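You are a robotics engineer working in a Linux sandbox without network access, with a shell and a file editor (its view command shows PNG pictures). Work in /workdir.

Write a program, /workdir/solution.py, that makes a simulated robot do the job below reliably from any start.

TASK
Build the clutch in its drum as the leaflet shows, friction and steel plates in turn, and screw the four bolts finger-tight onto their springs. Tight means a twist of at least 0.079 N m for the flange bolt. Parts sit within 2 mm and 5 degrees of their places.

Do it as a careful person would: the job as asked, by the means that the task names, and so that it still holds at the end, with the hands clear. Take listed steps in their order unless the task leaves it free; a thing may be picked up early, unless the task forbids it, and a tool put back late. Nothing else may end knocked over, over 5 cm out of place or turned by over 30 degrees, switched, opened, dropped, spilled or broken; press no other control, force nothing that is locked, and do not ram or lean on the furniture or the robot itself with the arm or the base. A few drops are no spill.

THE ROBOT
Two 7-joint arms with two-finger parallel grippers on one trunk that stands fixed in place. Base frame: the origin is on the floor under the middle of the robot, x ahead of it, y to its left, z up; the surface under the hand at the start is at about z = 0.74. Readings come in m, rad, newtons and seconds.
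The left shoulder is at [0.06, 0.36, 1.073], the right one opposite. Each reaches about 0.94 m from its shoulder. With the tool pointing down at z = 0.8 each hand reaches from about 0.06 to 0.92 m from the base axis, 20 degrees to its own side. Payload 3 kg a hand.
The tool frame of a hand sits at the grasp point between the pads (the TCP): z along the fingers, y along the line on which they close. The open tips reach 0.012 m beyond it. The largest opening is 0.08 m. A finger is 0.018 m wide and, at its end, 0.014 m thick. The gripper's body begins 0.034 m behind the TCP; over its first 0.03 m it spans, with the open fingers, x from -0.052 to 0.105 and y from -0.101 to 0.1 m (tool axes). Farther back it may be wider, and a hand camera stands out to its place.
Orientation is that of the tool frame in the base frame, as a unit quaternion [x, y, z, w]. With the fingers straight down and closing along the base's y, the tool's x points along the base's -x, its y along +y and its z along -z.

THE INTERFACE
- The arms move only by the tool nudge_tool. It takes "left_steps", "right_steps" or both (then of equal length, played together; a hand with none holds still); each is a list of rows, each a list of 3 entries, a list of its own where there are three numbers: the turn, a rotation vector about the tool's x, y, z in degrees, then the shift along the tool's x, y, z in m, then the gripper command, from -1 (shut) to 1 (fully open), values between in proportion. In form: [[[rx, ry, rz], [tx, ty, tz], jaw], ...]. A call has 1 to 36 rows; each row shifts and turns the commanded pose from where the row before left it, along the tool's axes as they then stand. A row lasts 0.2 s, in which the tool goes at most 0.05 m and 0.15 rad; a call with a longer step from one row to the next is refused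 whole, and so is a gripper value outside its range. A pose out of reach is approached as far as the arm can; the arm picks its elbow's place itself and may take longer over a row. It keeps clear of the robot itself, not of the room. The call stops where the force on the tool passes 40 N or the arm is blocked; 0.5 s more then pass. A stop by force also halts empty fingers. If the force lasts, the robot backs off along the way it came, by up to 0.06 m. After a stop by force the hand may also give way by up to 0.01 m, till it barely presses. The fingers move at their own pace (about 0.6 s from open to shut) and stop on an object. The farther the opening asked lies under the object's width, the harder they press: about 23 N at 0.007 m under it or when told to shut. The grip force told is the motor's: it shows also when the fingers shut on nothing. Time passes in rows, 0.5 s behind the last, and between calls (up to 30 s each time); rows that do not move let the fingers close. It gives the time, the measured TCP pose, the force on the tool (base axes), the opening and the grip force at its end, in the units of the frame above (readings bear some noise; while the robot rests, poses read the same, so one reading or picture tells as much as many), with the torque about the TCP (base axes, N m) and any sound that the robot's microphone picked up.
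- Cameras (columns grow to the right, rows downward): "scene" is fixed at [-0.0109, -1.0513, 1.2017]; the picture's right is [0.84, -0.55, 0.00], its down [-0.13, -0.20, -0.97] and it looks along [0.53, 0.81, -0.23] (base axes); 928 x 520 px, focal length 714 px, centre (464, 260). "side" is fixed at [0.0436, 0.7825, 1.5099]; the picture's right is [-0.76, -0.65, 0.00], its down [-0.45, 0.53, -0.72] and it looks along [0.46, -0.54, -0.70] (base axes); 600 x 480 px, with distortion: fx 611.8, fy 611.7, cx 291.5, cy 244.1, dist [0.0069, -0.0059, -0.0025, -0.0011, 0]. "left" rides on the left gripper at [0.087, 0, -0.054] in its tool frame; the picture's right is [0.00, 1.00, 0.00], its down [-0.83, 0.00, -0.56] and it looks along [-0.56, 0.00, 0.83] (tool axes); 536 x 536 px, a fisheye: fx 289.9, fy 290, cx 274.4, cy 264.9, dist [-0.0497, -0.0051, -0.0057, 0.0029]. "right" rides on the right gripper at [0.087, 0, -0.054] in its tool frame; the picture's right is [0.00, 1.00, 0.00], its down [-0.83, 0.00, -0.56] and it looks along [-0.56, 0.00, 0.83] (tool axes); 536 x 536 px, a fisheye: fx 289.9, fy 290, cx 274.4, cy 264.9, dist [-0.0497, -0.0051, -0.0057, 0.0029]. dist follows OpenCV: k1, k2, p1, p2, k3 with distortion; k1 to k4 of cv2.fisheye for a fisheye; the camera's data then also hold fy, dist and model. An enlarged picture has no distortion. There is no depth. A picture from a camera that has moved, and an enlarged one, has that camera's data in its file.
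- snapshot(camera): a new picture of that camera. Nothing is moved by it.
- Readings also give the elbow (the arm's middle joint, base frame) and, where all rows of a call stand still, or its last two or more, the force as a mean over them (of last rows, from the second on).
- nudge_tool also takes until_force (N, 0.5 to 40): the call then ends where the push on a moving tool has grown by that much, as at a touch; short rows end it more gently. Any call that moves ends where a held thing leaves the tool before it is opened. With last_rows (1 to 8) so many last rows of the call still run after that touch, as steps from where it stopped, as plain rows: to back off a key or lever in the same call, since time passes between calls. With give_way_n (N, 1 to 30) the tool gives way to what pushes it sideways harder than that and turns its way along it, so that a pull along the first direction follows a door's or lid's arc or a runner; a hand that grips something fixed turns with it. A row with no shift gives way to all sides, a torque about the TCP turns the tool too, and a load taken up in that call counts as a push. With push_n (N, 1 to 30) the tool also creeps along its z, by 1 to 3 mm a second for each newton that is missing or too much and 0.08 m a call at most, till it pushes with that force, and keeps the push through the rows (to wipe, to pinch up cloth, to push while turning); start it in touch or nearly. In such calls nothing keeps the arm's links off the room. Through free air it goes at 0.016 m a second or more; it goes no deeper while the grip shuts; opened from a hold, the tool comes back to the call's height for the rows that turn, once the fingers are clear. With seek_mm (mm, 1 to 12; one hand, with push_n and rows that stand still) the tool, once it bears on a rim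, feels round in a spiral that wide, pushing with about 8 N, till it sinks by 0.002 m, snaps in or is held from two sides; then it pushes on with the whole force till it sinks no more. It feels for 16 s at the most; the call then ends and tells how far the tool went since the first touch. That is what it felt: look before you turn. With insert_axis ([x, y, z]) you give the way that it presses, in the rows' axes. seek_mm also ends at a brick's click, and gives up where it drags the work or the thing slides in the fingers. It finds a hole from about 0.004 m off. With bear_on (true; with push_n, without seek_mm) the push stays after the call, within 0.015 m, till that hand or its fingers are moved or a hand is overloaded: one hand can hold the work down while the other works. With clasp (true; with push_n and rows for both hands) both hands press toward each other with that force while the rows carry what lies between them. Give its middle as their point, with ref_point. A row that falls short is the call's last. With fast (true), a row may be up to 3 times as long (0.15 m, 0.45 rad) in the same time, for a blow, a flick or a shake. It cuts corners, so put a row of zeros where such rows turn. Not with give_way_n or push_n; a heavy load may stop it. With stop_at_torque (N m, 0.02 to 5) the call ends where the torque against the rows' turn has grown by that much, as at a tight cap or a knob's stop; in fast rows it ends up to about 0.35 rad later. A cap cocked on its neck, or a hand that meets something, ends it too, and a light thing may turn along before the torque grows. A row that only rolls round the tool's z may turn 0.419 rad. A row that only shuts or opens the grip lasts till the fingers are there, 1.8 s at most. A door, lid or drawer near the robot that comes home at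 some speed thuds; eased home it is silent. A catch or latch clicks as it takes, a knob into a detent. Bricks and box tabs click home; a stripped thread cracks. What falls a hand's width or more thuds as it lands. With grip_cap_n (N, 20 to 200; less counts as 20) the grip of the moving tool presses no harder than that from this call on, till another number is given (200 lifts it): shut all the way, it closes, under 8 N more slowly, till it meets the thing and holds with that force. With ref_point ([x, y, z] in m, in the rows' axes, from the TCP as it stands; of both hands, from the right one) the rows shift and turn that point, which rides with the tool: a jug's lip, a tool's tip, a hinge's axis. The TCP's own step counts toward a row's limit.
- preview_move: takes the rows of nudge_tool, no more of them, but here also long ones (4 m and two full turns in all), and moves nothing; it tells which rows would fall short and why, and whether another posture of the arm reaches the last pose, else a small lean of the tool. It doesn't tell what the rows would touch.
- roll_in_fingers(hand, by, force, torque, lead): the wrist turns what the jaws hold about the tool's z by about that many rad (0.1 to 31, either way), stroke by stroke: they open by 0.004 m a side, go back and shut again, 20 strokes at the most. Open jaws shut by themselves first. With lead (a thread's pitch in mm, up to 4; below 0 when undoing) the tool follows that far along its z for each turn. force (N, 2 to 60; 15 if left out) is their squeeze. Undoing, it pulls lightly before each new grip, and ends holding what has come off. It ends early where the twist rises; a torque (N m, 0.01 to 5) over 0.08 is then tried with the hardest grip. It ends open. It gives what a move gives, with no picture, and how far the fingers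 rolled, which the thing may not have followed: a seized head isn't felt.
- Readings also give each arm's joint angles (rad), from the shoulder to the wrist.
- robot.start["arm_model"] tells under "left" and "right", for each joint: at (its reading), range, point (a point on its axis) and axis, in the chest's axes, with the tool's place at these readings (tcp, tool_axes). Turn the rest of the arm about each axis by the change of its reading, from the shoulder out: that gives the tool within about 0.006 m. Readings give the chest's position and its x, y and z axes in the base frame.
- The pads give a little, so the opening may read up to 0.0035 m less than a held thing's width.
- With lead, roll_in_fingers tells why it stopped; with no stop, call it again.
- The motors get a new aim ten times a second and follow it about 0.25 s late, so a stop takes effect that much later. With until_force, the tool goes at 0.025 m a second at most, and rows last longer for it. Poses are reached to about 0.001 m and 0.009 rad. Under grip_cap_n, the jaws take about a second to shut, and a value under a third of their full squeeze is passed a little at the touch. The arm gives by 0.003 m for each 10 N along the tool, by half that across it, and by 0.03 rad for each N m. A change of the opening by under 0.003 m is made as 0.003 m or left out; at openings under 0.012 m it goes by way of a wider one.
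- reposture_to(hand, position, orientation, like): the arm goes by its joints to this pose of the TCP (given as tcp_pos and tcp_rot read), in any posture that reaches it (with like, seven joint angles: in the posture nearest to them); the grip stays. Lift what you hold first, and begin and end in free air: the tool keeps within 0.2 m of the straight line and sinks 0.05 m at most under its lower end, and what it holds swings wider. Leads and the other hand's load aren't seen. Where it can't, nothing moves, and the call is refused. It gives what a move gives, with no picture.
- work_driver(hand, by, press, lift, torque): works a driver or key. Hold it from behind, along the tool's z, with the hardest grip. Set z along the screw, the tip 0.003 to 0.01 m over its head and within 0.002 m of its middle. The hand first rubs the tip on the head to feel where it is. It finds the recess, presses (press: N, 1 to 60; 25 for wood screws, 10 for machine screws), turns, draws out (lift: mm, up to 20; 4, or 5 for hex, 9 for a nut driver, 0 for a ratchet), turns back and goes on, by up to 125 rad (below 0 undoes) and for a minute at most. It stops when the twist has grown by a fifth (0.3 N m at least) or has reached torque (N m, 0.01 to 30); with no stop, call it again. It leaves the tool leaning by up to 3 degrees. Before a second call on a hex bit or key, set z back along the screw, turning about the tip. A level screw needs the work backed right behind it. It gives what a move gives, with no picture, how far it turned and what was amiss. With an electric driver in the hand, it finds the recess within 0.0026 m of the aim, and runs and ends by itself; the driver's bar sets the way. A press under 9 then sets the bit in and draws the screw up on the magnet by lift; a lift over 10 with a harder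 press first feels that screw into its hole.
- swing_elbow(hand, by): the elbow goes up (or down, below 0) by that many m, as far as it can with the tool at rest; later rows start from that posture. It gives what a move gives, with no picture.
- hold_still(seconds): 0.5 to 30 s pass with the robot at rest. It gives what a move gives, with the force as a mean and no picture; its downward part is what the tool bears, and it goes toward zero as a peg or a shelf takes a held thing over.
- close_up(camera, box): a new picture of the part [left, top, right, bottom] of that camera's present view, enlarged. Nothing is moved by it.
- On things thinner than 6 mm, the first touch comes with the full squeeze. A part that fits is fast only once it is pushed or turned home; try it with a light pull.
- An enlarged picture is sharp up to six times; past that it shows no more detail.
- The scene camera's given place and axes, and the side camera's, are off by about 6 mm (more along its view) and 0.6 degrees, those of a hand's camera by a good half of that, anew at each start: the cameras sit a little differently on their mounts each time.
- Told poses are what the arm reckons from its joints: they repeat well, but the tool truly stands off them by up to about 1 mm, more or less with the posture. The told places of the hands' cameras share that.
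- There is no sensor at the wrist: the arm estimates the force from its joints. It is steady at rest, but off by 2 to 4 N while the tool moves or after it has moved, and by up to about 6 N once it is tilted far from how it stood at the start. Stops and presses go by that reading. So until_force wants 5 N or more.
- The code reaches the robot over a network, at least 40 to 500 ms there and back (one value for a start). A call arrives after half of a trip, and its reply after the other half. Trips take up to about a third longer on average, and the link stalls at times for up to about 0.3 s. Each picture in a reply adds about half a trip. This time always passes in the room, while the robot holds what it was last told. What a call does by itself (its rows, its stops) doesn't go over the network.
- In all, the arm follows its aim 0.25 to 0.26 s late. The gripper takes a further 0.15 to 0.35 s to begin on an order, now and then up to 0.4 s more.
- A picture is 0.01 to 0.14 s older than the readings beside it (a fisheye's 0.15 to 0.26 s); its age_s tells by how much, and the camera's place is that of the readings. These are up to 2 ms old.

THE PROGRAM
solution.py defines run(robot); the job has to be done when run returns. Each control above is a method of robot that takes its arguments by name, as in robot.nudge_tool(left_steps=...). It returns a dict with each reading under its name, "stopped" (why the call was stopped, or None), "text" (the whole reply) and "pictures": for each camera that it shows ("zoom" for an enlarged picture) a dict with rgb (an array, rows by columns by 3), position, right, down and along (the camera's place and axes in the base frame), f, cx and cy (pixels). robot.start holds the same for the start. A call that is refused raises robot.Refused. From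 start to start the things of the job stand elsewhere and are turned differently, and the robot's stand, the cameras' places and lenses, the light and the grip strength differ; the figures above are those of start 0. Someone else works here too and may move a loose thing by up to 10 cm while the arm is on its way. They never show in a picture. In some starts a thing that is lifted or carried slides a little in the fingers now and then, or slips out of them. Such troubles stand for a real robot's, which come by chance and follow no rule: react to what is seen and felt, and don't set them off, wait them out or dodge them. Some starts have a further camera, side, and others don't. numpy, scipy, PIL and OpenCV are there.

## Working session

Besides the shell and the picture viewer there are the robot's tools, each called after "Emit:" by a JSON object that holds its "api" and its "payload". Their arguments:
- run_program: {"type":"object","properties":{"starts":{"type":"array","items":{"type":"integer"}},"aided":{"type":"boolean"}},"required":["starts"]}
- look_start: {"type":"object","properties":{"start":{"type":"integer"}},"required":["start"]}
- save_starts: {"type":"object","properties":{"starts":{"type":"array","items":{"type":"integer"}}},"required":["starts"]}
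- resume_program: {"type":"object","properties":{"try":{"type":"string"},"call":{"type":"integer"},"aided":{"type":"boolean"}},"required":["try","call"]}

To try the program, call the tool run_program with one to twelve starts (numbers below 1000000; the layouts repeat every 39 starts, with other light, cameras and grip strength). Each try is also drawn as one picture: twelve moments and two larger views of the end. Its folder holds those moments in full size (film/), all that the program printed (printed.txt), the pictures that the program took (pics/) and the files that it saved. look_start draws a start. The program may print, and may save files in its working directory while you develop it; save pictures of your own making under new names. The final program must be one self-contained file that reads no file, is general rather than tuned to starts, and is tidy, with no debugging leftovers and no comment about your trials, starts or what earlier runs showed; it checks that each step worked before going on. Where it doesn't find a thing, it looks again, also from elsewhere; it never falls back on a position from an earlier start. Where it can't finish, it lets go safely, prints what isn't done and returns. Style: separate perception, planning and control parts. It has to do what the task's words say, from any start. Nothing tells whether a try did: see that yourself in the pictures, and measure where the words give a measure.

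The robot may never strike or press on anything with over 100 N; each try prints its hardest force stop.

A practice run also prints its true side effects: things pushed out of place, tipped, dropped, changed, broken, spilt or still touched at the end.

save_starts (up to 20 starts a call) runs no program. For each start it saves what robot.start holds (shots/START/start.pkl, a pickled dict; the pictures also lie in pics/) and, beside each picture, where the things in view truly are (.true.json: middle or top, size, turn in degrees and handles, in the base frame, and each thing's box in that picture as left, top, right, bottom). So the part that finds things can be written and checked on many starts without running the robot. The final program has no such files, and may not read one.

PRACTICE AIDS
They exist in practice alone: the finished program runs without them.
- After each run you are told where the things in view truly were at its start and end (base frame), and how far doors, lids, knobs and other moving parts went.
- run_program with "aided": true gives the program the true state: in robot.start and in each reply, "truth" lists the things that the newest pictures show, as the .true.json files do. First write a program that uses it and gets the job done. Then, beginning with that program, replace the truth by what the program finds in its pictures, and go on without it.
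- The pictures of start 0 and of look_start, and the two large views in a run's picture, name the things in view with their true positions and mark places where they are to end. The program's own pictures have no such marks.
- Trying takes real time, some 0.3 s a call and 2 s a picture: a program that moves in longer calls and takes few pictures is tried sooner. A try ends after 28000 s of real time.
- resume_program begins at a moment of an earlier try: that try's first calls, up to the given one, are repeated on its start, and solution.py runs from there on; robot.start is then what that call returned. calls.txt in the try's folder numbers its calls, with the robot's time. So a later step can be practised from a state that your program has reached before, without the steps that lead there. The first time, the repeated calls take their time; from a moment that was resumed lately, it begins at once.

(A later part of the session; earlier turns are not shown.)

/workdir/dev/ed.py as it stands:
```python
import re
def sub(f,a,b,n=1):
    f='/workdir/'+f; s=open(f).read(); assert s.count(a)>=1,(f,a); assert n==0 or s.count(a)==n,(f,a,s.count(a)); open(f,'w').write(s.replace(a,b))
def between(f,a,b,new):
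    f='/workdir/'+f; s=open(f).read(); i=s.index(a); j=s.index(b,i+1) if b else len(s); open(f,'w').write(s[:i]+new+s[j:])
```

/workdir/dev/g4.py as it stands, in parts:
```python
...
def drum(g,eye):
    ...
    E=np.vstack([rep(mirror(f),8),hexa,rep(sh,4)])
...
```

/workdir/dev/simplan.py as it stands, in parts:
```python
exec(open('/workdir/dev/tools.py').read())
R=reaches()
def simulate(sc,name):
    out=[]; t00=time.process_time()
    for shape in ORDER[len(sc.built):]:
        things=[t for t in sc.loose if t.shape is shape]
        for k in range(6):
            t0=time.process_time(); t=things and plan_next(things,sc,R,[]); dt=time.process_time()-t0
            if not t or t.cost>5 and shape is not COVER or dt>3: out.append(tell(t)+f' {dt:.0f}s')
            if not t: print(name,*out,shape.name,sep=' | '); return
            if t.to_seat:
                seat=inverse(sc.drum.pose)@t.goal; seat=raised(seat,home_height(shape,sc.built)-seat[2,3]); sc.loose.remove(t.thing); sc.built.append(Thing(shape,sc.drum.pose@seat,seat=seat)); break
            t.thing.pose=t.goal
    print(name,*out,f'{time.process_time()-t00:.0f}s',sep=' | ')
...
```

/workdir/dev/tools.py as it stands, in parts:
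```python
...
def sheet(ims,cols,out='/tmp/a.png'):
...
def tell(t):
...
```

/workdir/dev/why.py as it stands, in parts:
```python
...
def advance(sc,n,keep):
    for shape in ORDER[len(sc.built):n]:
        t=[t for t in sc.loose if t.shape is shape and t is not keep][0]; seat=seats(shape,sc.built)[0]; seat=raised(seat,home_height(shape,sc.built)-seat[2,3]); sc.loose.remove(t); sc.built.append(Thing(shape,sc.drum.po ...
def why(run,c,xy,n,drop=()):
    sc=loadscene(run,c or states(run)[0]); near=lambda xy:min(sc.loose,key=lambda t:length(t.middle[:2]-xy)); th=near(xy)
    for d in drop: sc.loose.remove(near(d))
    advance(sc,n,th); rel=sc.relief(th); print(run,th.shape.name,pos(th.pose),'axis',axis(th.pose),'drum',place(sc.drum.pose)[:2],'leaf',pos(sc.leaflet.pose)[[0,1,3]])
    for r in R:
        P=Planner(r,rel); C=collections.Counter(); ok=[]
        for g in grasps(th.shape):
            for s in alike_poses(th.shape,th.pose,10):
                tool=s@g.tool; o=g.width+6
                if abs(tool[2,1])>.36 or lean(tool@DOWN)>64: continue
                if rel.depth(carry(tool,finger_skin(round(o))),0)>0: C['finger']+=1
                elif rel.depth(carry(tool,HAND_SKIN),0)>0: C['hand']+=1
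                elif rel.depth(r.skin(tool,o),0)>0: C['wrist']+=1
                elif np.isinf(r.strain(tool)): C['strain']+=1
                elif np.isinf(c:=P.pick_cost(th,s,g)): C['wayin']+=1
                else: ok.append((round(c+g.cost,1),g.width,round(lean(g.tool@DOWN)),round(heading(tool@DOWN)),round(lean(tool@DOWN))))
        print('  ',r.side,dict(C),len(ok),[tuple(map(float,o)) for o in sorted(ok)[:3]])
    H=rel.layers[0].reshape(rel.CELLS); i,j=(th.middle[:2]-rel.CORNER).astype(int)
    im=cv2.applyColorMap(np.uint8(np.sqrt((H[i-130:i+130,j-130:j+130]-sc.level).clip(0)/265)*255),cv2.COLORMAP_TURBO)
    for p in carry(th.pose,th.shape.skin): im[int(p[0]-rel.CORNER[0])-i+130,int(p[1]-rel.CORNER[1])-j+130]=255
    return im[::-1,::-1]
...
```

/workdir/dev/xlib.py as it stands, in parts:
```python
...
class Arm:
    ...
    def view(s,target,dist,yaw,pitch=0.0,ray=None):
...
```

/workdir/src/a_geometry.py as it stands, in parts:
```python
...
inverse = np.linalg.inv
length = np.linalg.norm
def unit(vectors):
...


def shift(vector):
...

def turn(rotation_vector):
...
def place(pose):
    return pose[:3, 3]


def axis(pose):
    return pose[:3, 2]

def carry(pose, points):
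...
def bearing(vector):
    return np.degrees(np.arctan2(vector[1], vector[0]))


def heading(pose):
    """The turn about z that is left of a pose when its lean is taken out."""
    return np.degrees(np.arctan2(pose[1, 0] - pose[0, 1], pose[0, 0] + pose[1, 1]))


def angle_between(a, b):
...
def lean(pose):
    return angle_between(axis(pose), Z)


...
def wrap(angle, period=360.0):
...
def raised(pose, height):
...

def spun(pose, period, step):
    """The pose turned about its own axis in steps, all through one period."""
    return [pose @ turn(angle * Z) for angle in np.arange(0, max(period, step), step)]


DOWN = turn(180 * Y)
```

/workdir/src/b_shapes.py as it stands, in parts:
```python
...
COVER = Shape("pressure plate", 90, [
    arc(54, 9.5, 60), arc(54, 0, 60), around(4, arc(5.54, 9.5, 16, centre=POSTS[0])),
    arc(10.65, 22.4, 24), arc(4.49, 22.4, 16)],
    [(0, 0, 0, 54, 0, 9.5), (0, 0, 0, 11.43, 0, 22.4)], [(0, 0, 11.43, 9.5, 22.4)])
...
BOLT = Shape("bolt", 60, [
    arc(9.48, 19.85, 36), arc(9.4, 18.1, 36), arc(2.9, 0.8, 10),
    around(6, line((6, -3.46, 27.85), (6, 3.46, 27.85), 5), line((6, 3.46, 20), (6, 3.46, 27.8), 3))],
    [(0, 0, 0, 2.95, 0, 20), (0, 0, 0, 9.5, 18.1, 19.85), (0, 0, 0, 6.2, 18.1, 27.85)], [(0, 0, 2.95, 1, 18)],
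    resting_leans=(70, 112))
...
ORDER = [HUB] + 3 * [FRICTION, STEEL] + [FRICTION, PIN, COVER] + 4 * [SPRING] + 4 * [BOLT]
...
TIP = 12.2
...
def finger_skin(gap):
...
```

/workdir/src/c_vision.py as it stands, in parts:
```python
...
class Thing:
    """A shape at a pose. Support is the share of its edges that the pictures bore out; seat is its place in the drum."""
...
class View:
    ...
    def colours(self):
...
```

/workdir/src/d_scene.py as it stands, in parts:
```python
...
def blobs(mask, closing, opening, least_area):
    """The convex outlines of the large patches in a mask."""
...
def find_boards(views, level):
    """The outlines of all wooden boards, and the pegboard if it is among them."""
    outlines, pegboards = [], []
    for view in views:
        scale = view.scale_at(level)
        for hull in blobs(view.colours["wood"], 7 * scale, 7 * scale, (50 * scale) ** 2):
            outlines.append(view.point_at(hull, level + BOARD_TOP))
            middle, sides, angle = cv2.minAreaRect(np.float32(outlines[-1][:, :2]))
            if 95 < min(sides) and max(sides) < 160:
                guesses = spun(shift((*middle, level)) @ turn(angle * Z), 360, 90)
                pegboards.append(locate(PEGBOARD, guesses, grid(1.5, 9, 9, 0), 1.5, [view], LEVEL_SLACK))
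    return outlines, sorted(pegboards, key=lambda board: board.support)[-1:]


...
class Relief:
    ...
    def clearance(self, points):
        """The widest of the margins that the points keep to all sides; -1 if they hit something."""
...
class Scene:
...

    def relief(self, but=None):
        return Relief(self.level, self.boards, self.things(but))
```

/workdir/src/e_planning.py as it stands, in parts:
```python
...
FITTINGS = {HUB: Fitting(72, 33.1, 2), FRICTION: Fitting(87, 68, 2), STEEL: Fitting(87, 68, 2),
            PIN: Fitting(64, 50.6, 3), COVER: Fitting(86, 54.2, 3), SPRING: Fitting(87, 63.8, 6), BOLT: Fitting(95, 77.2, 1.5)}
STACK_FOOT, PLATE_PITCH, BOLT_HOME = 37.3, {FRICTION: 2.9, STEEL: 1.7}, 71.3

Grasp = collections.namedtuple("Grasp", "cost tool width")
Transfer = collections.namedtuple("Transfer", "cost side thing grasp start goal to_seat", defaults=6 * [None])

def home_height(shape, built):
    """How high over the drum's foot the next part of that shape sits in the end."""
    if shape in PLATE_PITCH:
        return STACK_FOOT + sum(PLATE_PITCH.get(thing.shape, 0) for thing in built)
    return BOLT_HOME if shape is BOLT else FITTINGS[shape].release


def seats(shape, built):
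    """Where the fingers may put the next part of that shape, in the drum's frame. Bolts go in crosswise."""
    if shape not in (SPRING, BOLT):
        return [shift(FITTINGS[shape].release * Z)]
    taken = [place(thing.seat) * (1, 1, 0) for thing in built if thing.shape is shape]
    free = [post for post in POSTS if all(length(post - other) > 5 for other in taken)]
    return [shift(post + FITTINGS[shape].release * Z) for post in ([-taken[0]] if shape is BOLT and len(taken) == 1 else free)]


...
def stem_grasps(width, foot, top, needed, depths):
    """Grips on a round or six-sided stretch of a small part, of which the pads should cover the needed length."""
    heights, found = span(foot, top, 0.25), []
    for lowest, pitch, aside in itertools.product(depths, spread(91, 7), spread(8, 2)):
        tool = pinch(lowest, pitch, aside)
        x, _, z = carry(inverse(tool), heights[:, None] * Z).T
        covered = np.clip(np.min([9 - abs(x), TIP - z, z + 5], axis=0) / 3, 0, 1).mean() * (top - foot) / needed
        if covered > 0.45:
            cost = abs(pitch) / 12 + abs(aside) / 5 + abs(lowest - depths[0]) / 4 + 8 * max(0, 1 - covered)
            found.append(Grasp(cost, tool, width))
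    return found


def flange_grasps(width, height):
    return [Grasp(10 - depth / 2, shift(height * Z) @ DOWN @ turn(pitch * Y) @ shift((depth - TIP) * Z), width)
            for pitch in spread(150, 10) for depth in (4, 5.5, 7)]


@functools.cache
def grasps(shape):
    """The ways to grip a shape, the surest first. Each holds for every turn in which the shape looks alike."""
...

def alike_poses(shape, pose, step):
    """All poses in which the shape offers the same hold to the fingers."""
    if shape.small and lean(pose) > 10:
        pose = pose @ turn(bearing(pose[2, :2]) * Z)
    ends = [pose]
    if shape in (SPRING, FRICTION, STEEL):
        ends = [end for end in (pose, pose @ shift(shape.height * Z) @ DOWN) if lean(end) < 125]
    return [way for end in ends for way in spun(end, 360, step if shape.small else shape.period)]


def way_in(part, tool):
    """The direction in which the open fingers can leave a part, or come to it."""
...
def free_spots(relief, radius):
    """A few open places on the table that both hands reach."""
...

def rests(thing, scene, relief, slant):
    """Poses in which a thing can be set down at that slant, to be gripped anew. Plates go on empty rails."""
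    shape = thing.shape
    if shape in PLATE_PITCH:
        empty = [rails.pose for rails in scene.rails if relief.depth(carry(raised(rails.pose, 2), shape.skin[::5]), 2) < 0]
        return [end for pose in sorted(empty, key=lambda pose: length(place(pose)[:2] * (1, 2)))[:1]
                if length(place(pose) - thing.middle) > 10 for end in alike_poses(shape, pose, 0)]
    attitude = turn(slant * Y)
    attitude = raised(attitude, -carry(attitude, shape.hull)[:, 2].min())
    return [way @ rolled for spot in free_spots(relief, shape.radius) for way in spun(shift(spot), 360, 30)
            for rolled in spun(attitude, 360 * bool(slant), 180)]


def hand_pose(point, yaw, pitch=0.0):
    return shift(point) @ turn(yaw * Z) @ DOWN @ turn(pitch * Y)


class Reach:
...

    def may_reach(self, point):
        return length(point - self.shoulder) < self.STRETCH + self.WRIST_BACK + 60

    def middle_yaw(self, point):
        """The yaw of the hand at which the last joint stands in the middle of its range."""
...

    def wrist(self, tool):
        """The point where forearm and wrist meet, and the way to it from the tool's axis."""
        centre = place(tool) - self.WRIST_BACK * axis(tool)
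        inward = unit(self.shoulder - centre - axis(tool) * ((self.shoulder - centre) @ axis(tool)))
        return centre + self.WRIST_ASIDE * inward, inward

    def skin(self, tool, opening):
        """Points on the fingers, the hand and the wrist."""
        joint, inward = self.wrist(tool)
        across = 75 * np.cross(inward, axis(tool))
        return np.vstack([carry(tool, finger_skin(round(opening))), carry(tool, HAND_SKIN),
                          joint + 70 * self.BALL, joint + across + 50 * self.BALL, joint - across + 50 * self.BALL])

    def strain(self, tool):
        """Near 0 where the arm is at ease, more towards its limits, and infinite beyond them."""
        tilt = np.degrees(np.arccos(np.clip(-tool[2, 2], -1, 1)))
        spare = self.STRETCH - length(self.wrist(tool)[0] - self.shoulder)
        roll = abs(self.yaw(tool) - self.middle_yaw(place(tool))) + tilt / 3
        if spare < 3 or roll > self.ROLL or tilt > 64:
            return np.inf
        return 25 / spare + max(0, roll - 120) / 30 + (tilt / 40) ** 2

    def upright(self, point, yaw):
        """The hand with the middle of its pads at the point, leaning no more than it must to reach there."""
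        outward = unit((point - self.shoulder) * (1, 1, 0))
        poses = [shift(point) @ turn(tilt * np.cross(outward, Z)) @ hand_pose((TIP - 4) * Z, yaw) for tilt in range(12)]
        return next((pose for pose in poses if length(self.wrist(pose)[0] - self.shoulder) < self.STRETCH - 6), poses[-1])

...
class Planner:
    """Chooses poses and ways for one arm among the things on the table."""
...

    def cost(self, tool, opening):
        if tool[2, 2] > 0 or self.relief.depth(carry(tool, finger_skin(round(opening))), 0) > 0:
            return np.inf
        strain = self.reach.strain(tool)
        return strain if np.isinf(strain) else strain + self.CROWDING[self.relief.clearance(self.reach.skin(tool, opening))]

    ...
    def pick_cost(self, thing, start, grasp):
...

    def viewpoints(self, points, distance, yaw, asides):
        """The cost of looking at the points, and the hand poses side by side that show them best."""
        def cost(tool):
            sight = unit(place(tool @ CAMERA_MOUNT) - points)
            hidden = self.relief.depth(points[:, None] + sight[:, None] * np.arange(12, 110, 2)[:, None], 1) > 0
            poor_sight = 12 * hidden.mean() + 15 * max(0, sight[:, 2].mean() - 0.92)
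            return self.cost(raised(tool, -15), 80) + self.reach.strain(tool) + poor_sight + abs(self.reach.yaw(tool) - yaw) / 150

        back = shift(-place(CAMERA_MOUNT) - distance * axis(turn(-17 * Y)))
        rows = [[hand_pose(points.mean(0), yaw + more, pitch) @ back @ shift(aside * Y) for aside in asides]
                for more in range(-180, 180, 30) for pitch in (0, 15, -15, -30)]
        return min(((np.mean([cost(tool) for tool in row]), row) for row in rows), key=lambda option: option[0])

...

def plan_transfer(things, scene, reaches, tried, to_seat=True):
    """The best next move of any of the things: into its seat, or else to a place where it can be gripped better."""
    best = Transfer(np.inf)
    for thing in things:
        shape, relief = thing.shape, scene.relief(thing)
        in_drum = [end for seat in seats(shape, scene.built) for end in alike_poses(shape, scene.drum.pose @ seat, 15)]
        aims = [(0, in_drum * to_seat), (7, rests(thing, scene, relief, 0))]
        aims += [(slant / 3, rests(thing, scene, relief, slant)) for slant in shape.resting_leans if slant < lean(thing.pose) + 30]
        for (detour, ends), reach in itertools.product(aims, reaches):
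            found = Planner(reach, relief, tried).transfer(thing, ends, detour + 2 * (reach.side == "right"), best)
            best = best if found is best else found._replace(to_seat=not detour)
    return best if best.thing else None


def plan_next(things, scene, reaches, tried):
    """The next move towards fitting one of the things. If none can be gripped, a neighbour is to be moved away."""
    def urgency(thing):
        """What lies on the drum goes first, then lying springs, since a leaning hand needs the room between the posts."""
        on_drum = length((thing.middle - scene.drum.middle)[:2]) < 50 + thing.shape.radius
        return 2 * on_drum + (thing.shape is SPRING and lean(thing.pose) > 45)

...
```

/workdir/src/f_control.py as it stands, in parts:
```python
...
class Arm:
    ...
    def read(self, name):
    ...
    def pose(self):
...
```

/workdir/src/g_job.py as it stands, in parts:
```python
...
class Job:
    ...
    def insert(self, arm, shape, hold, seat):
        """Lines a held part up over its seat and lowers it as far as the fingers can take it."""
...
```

```bash
cd /workdir; cat > /tmp/e.py <<'EOF'
import sys; sys.path.insert(0,'/workdir/dev')
from ed import *
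g='src/a_geometry.py'
sub(g,"return pose[:3, 3]\n\n\ndef axis(pose):\n    return pose[:3, 2]","return pose[..., :3, 3]\n\n\ndef axis(pose):\n    return pose[..., :3, 2]")
sub(g,"np.arctan2(vector[1], vector[0])","np.arctan2(vector[..., 1], vector[..., 0])")
sub(g,"np.arctan2(pose[1, 0] - pose[0, 1], pose[0, 0] + pose[1, 1])","np.arctan2(pose[..., 1, 0] - pose[..., 0, 1], pose[..., 0, 0] + pose[..., 1, 1])")
sub(g,"    return angle_between(axis(pose), Z)","    return np.degrees(np.arccos(np.clip(pose[..., 2, 2], -1, 1)))")
p='src/e_planning.py'
sub(p,'Grasp = collections.namedtuple("Grasp", "cost tool width")','Grasp = collections.namedtuple("Grasp", "cost tool width firm", defaults=[True])')
sub(p,"itertools.product(depths, spread(91, 7), spread(8, 2))","itertools.product(depths, spread(90, 5), spread(8, 2))")
between(p,"def flange_grasps","@functools.cache\ndef grasps",'''def flange_grasps(width, height):
    return [Grasp(10 - depth / 2 + abs(aside) / 4, shift(height * Z) @ DOWN @ turn(pitch * Y) @ shift((aside, 0, depth - TIP)), width)
            for pitch in spread(150, 10) for depth in (4, 5.5, 7) for aside in spread(5, 2.5)]


''')
sub(p,'''def alike_poses(''','''def grabs(thing):
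    """Rough grips on a small thing that lies awkwardly. It may turn as the fingers close."""
    skin, found = carry(thing.pose, thing.shape.skin[::7]), []
    for yaw, pitch, aside, depth in itertools.product(range(0, 360, 10), spread(45, 15), spread(9, 3), (1, 3, 5)):
        tool = hand_pose(skin.mean(0), yaw, pitch) @ shift((aside, 0, depth - TIP))
        x, y, z = carry(inverse(tool), skin).T
        low, high = np.sort(y[(abs(x) < 9) & (z < TIP)])[[0, -1]]
        cost = 16 + abs(pitch) / 15 + abs(aside) / 2 - depth + (high - low) / 4
        found.append(Grasp(cost, inverse(thing.pose) @ tool @ shift((low + high) / 2 * Y), high - low, False))
    return sorted(found, key=lambda grasp: grasp.cost)


def alike_poses(''')
between(p,"def rests(","def hand_pose",'''def rests(thing, scene, relief, attitude):
    """Poses in which a thing can be set down in that attitude, to be gripped anew. Plates go on empty rails."""
    shape = thing.shape
    if shape in PLATE_PITCH:
        empty = [rails.pose for rails in scene.rails if relief.depth(carry(raised(rails.pose, 2), shape.skin[::5]), 2) < 0]
        return [end for pose in sorted(empty, key=lambda pose: length(place(pose)[:2] * (1, 2)))[:1]
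                if length(place(pose) - thing.middle) > 10 for end in alike_poses(shape, pose, 0)]
    corners = carry(attitude, shape.hull)
    attitude = shift(-np.r_[corners[:, :2].mean(0), corners[:, 2].min()]) @ attitude
    return [way @ attitude for spot in free_spots(relief, shape.radius) for way in spun(shift(spot), 360, 30)]


''')
between(p,"    def wrist(self, tool):","    def skin(self",'''    def wrist(self, tool):
        """The point where forearm and wrist meet, and the way to it from the tool's axis."""
        centre = place(tool) - self.WRIST_BACK * axis(tool)
        inward = unit(np.cross(axis(tool), np.cross(self.shoulder - centre, axis(tool))))
        return centre + self.WRIST_ASIDE * inward, inward

''')
between(p,"    def strain(self, tool):","    def upright",'''    def strain(self, tool):
        """Near 0 where the arm is at ease, more towards its limits, and infinite beyond them."""
        tilt, spare = lean(tool @ DOWN), self.STRETCH - length(self.wrist(tool)[0] - self.shoulder, axis=-1)
        roll = abs(self.yaw(tool) - self.middle_yaw(place(tool))) + tilt / 3
        return np.where((spare < 3) | (roll > self.ROLL) | (tilt > 64), np.inf,
                        25 / np.maximum(3, spare) + np.maximum(0, roll - 120) / 30 + (tilt / 40) ** 2)

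''')
sub(p,'''    def may_reach(self, point):
        return length(point - self.shoulder) < self.STRETCH + self.WRIST_BACK + 60

''','')
between(p,"    def cost(self, tool, opening):","    def viewpoints",'''    def crowding(self, tool, opening):
        """0 with room all round the hand, more the tighter it gets, and infinite if it hits something."""
        if self.relief.depth(carry(tool, finger_skin(round(opening))), 0) > 0:
            return np.inf
        return self.CROWDING[self.relief.clearance(self.reach.skin(tool, opening))]

    def opening(self, tool, width):
        """How far to open the fingers round something of that width."""
        return min((width + more for more in (14, 10, 7, 5)), key=lambda opening: self.crowding(tool, opening) - opening / 10)

    def awkwardness(self, thing, tools):
        """What speaks against gripping a thing in these poses, apart from the room round it."""
        slope = abs(tools[:, 2, 1])
        cost = self.reach.strain(tools) + np.where(slope < 0.36, 6 * slope, np.inf) + abs(self.reach.yaw(tools)) / 300
        if thing.shape is BOLT:
            cost += abs(wrap(bearing(tools[:, :3, 1] @ thing.pose[:3, :3]), 60)) / 12
        for other in self.tried:
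            cost += 4 * (length(place(tools - other), axis=1) < 6) * (length((tools - other)[:, :3, :3], axis=(1, 2)) < 0.5)
        return cost

    def roomiest(self, parts, grasp, costs, limit):
        """Among the poses of a part, the one whose cost and crowding are least, if that is under the limit."""
        best = np.inf, None
        for index in np.argsort(costs):
            if costs[index] >= limit:
                break
            part, crowding = parts[index], 0
            for way in (0, 8, 16, 25) if lean(part) > 5 else (0,):
                if costs[index] + crowding < limit:
                    tool = shift(way * way_in(part, part @ grasp.tool)) @ part @ grasp.tool
                    crowding = max(crowding, self.crowding(tool, grasp.width + 5))
            if costs[index] + crowding < limit:
                limit = costs[index] + crowding
                best = limit, part
        return best

    def transfer(self, thing, options, starts, ends, detours, best):
        """The best way to take a thing to one of the ends in one grip, if that beats the best so far."""
        for grasp in options:
            cost = grasp.cost + 2 * (self.reach.side == "right")
            if cost + 1 >= best.cost or len(ends) == 0:
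                break
            picks = self.awkwardness(thing, starts @ grasp.tool)
            puts = detours + self.reach.strain(ends @ grasp.tool) + abs(self.reach.yaw(ends @ grasp.tool)) / 120
            pick, start = self.roomiest(starts, grasp, cost + picks + puts.min(), best.cost)
            if start is not None:
                total, goal = self.roomiest(ends, grasp, pick - puts.min() + puts, best.cost)
                if goal is not None:
                    best = Transfer(total, self.reach.side, thing, grasp, start, goal)
        return best

''')
sub(p,"return self.cost(raised(tool, -15), 80) + self.reach.strain(tool) + poor_sight + abs(self.reach.yaw(tool) - yaw) / 150",
"return self.crowding(raised(tool, -15), 80) + 2 * self.reach.strain(tool) + poor_sight + abs(self.reach.yaw(tool) - yaw) / 150")
between(p,"def plan_transfer(","def plan_next(",'''def plan_transfer(things, scene, reaches, tried, to_seat=True):
    """The best next move of any of the things: into its seat, or else to a place where it can be gripped better."""
    best = Transfer(np.inf)
    for thing in things:
        shape, relief = thing.shape, scene.relief(thing)
        aims = [(0, end) for seat in seats(shape, scene.built) * to_seat for end in alike_poses(shape, scene.drum.pose @ seat, 15)]
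        aims += [(7, end) for end in rests(thing, scene, relief, np.eye(4))]
        aims += [(slant / 3, end) for slant in shape.resting_leans if slant < lean(thing.pose) + 30
                 for attitude in spun(turn(slant * Y), 360, 180) for end in rests(thing, scene, relief, attitude)]
        detours, ends = (np.array([aim[k] for aim in aims]) for k in (0, 1))
        planners = [Planner(reach, relief, tried) for reach in reaches]
        for planner in planners:
            best = planner.transfer(thing, grasps(shape), np.array(alike_poses(shape, thing.pose, 10)), ends, detours, best)
        for planner in planners if shape.small and best.cost > 30 else ():
            best = planner.transfer(thing, grabs(thing), thing.pose[None], np.array(rests(thing, scene, relief, thing.pose)), 10, best)
    return best._replace(to_seat=scene.on_drum(place(best.goal))) if best.thing else None


''')
sub(p,'''        on_drum = length((thing.middle - scene.drum.middle)[:2]) < 50 + thing.shape.radius
        return 2 * on_drum + (''','''        return 2 * scene.on_drum(thing.middle, thing.shape.radius) + (''')
s='src/d_scene.py'
sub(s,'''    def relief(self, but=None):''','''    def on_drum(self, point, margin=0.0):
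        return length((point - self.drum.middle)[:2]) < 50 + margin

    def relief(self, but=None):''')
sub(s,'blobs(view.colours["wood"], 7 * scale, 7 * scale,','blobs(view.colours["wood"], 1, 7 * scale,')
EOF
python /tmp/e.py; grep -n "blobs(" src/*.py; time python dev/simplan.py 018_start3 018_start3:644 018_start4 018_start5 018_start9 018_start10 018_start11 018_start15 018_start20 018_start31 018_start37
```

```text
src/d_scene.py:16:def blobs(mask, closing, opening, least_area):
src/d_scene.py:55:        for hull in blobs(cv2.dilate(filled(view.colours["red"], 1), disc(20 * scale)), 1, 1, (160 * scale) ** 2):
src/d_scene.py:72:        for hull in blobs(view.colours["wood"], 1, 7 * scale, (50 * scale) ** 2):
018_start3 | ste(772,-130,L0) r c10.4 g0.0 w13 83/0->88/0 rest0 0s | ste(616,-264,L0) l c14.4 g3.3 w13 -107/10->0/10 seat 0s | spr(689,176,L92) l c12.7 g5.8 w16 177/48->0/40 seat 1s | bol(782,80,L1) l c7.1 g3.0 w12 -105/4->60/5 seat 0s | 10s
018_start3:644 | bol(778,57,L112) l c36.6 g20.7 w19 70/15->10/15 rest112 4s | bol(443,103,L112) l c20.1 g7.8 w19 -134/52->-90/60 seat 1s | 5s
018_start4 | ste(749,-138,L1) r c5.7 g0.0 w13 85/1->90/0 seat 0s | ste(596,-278,L0) l c8.5 g3.3 w13 -76/10->0/10 seat 0s | spr(798,-27,L1) l c12.4 g2.4 w16 -30/16->0/15 rest0 5s | lif(813,-17,L108) l c39.4 g19.5 w22 150/15->0/15 rest108 4s | lif(459,102,L108) l c26.7 g8.0 w18 -56/28->-0/28 rest52 1s | 17s
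018_start5 | ste(582,-238,L0) l c5.9 g3.3 w13 -75/10->0/10 seat 0s | lif(819,39,L1) r c15.1 g2.9 w8 50/30->0/30 rest0 2s | spr(751,260,L92) l c12.0 g6.7 w16 89/33->0/55 seat 1s | NONE 4s | spring
018_start9 | ste(758,-135,L1) r c5.7 g0.0 w13 85/1->90/0 seat 0s | ste(606,-275,L0) r c13.7 g6.3 w13 105/12->-0/12 seat 0s | spr(788,205,L90) l c41.7 g26.1 w24 -60/30->-0/30 rest90 5s | spr(380,60,L90) l c9.6 g5.8 w16 -31/50->-60/40 seat 1s | bol(774,-33,L0) l c6.2 g2.3 w12 -39/10->-0/10 seat 0s | 12s
018_start10 | ste(601,-209,L0) l c11.0 g6.3 w13 -75/12->-0/12 seat 0s | bol(618,46,L39) l c6.9 g2.3 w12 -76/29->-0/10 seat 1s | bol(808,147,L1) l c11.4 g4.5 w12 -28/6->-0/5 seat 1s | 10s
018_start11 | ste(635,-181,L0) l c7.5 g3.3 w13 -77/10->0/10 seat 0s | lif(696,118,L76) l c41.2 g25.3 w15 -110/30->10/30 rest76 5s | lif(381,59,L76) l c12.3 g3.0 w8 -41/51->0/25 rest0 1s | spr(803,305,L91) l c12.1 g6.5 w16 92/39->0/50 seat 1s | spr(832,126,L3) l c15.1 g5.2 w16 90/3->30/0 seat 1s | bol(670,49,L112) l c29.6 g15.7 w19 -90/0->-0/0 rest112 4s | bol(435,121,L112) l c17.4 g8.6 w19 -11/52->-15/60 seat 1s | 20s
018_start15 | ste(793,-160,L0) r c10.5 g0.0 w13 86/0->91/0 rest0 0s | ste(643,-305,L0) r c17.7 g3.3 w13 76/10->91/10 rest0 0s | spr(558,-49,L94) l c20.7 g7.4 w16 66/31->-0/55 seat 1s | spr(852,-37,L1) r c11.7 g3.5 w16 50/29->45/30 seat 1s | bol(844,166,L1) l c13.2 g2.1 w12 -153/6->-150/5 seat 1s | 10s
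018_start20 | ste(705,-180,L1) l c11.6 g3.3 w13 -104/9->-0/10 seat 0s | ste(856,-38,L0) r c18.9 g6.3 w13 85/12->91/12 rest0 0s | spr(914,329,L2) l c11.4 g3.2 w16 -150/27->-150/25 seat 4s | spr(861,86,L1) l c15.9 g6.6 w16 -150/50->-150/50 seat 2s | 13s
018_start31 | ste(808,-34,L0) l c7.3 g3.3 w13 -95/10->0/10 seat 0s | ste(656,-175,L0) l c7.6 g3.3 w13 -75/10->0/10 seat 0s | lif(716,192,L1) l c11.4 g3.0 w8 -20/11->0/10 rest0 1s | spr(695,263,L91) l c12.0 g6.8 w16 -2/29->-120/60 seat 2s | spr(776,307,L93) l c16.0 g10.3 w16 88/33->0/60 seat 1s | bol(731,168,L1) l c6.3 g3.0 w12 -151/5->60/5 seat 0s | 10s
018_start37 | ste(658,-226,L0) l c10.5 g3.3 w13 -105/10->-0/10 seat 0s | ste(807,-85,L0) r c10.7 g0.0 w13 85/0->90/0 rest0 0s | spr(533,221,L0) l c1.5 g0.0 w16 0/0->-0/0 seat 5s | spr(518,75,L0) l c1.6 g0.0 w16 -0/0->-0/0 seat 5s | spr(605,109,L2) l c2.3 g0.0 w16 0/2->-0/0 seat 4s | bol(834,26,L0) l c16.5 g3.1 w12 141/20->0/20 rest0 5s | NONE 4s | spring
real	1m49.314s
user	2m21.798s
sys	0m2.952s
```

```bash
cd /workdir; cat > /tmp/e.py <<'EOF'
import sys; sys.path.insert(0,'/workdir/dev')
from ed import *
p='src/e_planning.py'
between(p,"def home_height(","def seats(",'''def built_in(shape, seat, scene):
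    """The next part of that shape as it sits in the end, once it has been let go over that seat."""
    height = BOLT_HOME if shape is BOLT else FITTINGS[shape].release
    if shape in PLATE_PITCH:
        height = STACK_FOOT + sum(PLATE_PITCH.get(thing.shape, 0) for thing in scene.built)
    return Thing(shape, scene.drum.pose @ at_height(seat, height), seat=at_height(seat, height))


''')
sub('src/a_geometry.py','''def spun(''','''def at_height(pose, height):
    return raised(pose, height - pose[2, 3])


def spun(''')
open('/workdir/'+p,'a').write('''

def plan_ahead(scene, reaches, tried):
    """A move that takes a small part away from the drum before the growing clutch shuts it in."""
    later = copy.copy(scene)
    later.built = list(scene.built)
    for index, shape in list(enumerate(ORDER))[len(scene.built):]:
        for thing in scene.loose if shape.small and shape not in ORDER[index + 1:] else ():
            if thing.shape is shape and scene.on_drum(thing.middle, 100):
                later.loose = [thing]
                cost = (plan_transfer([thing], later, reaches, tried) or Transfer(np.inf)).cost
                move = cost > 16 and plan_transfer([thing], scene, reaches, tried, to_seat=False)
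                if move and move.cost < cost - 3:
                    return move
        later.built.append(built_in(shape, seats(shape, later.built)[0], later))
    return None
''')
s='dev/simplan.py'
sub(s,"seat=inverse(sc.drum.pose)@t.goal; seat=raised(seat,home_height(shape,sc.built)-seat[2,3]); sc.loose.remove(t.thing); sc.built.append(Thing(shape,sc.drum.pose@seat,seat=seat)); break","sc.loose.remove(t.thing); sc.built.append(built_in(shape,inverse(sc.drum.pose)@t.goal,sc)); break")
sub(s,"    for shape in ORDER[len","    while not sc.built and (t:=plan_ahead(sc,R,[])): out.append('AHEAD '+tell(t)); t.thing.pose=t.goal\n    out.append(f'{time.process_time()-t00:.0f}s')\n    for shape in ORDER[len")
sub(s,"t.cost>5 and shape is not COVER or dt>3","t.cost>9 and shape.small")
sub('dev/why.py',"seat=raised(seat,home_height(shape,sc.built)-seat[2,3]); sc.loose.remove(t); sc.built.append(Thing(shape,sc.drum.pose@seat,seat=seat))","sc.loose.remove(t); sc.built.append(built_in(shape,seat,sc))")
sub('dev/why.py',"c:=P.pick_cost(th,s,g)","c:=P.roomiest(s[None],g,P.awkwardness(th,tool[None]),np.inf)[0]")
sub('dev/why.py',"g.width+6","g.width+5")
EOF
python /tmp/e.py; python dev/simplan.py 018_start5 018_start10 018_start15 018_start20
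cat > /tmp/w.py <<'EOF'
exec(open('/workdir/dev/why.py').read().split("if __name__")[0])
sheet([cv2.resize(im,None,fx=2,fy=2,interpolation=0) for im in [why('018_start5',0,(864,192),0),why('018_start5',0,(864,192),10)]],2)
EOF
python /tmp/w.py
```

```text
018_start5 | AHEAD spr(864,192,L1) l c20.5 g6.2 w16 30/10->0/10 rest0 | 13s | lif(819,39,L1) r c15.1 g2.9 w8 50/30->0/30 rest0 2s | spr(751,260,L92) l c12.0 g6.7 w16 89/33->0/55 seat 1s | 24s
018_start10 | 3s | bol(808,147,L1) l c11.4 g4.5 w12 -28/6->-0/5 seat 1s | 12s
018_start15 | 3s | spr(558,-49,L94) l c20.7 g7.4 w16 66/31->-0/55 seat 1s | spr(852,-37,L1) r c11.7 g3.5 w16 50/29->45/30 seat 1s | bol(844,166,L1) l c13.2 g2.1 w12 -153/6->-150/5 seat 1s | 15s
018_start20 | 4s | spr(914,329,L2) l c11.4 g3.2 w16 -150/27->-150/25 seat 4s | spr(861,86,L1) l c15.9 g6.6 w16 -150/50->-150/50 seat 2s | 17s
018_start5 spring [863.89 192.09 747.84  -0.     0.56] axis [-0.    0.01  1.  ] drum [797.08 150.53] leaf [904.54 146.81  -0.15]
   left {'finger': 28934, 'hand': 1260, 'strain': 72} 10 [(13.4, 16.4, 10.0, 30.0, 10.0), (13.5, 16.4, 10.0, 20.0, 10.0), (13.8, 16.4, 10.0, -150.0, 10.0)]
   right {'finger': 28934, 'hand': 1260, 'strain': 82} 0 []
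018_start5 spring [863.89 192.09 747.84  -0.     0.56] axis [-0.    0.01  1.  ] drum [797.08 150.53] leaf [904.54 146.81  -0.15]
   left {'finger': 28934, 'hand': 1280, 'strain': 62} 0 []
   right {'finger': 28934, 'hand': 1280, 'strain': 62} 0 []
```

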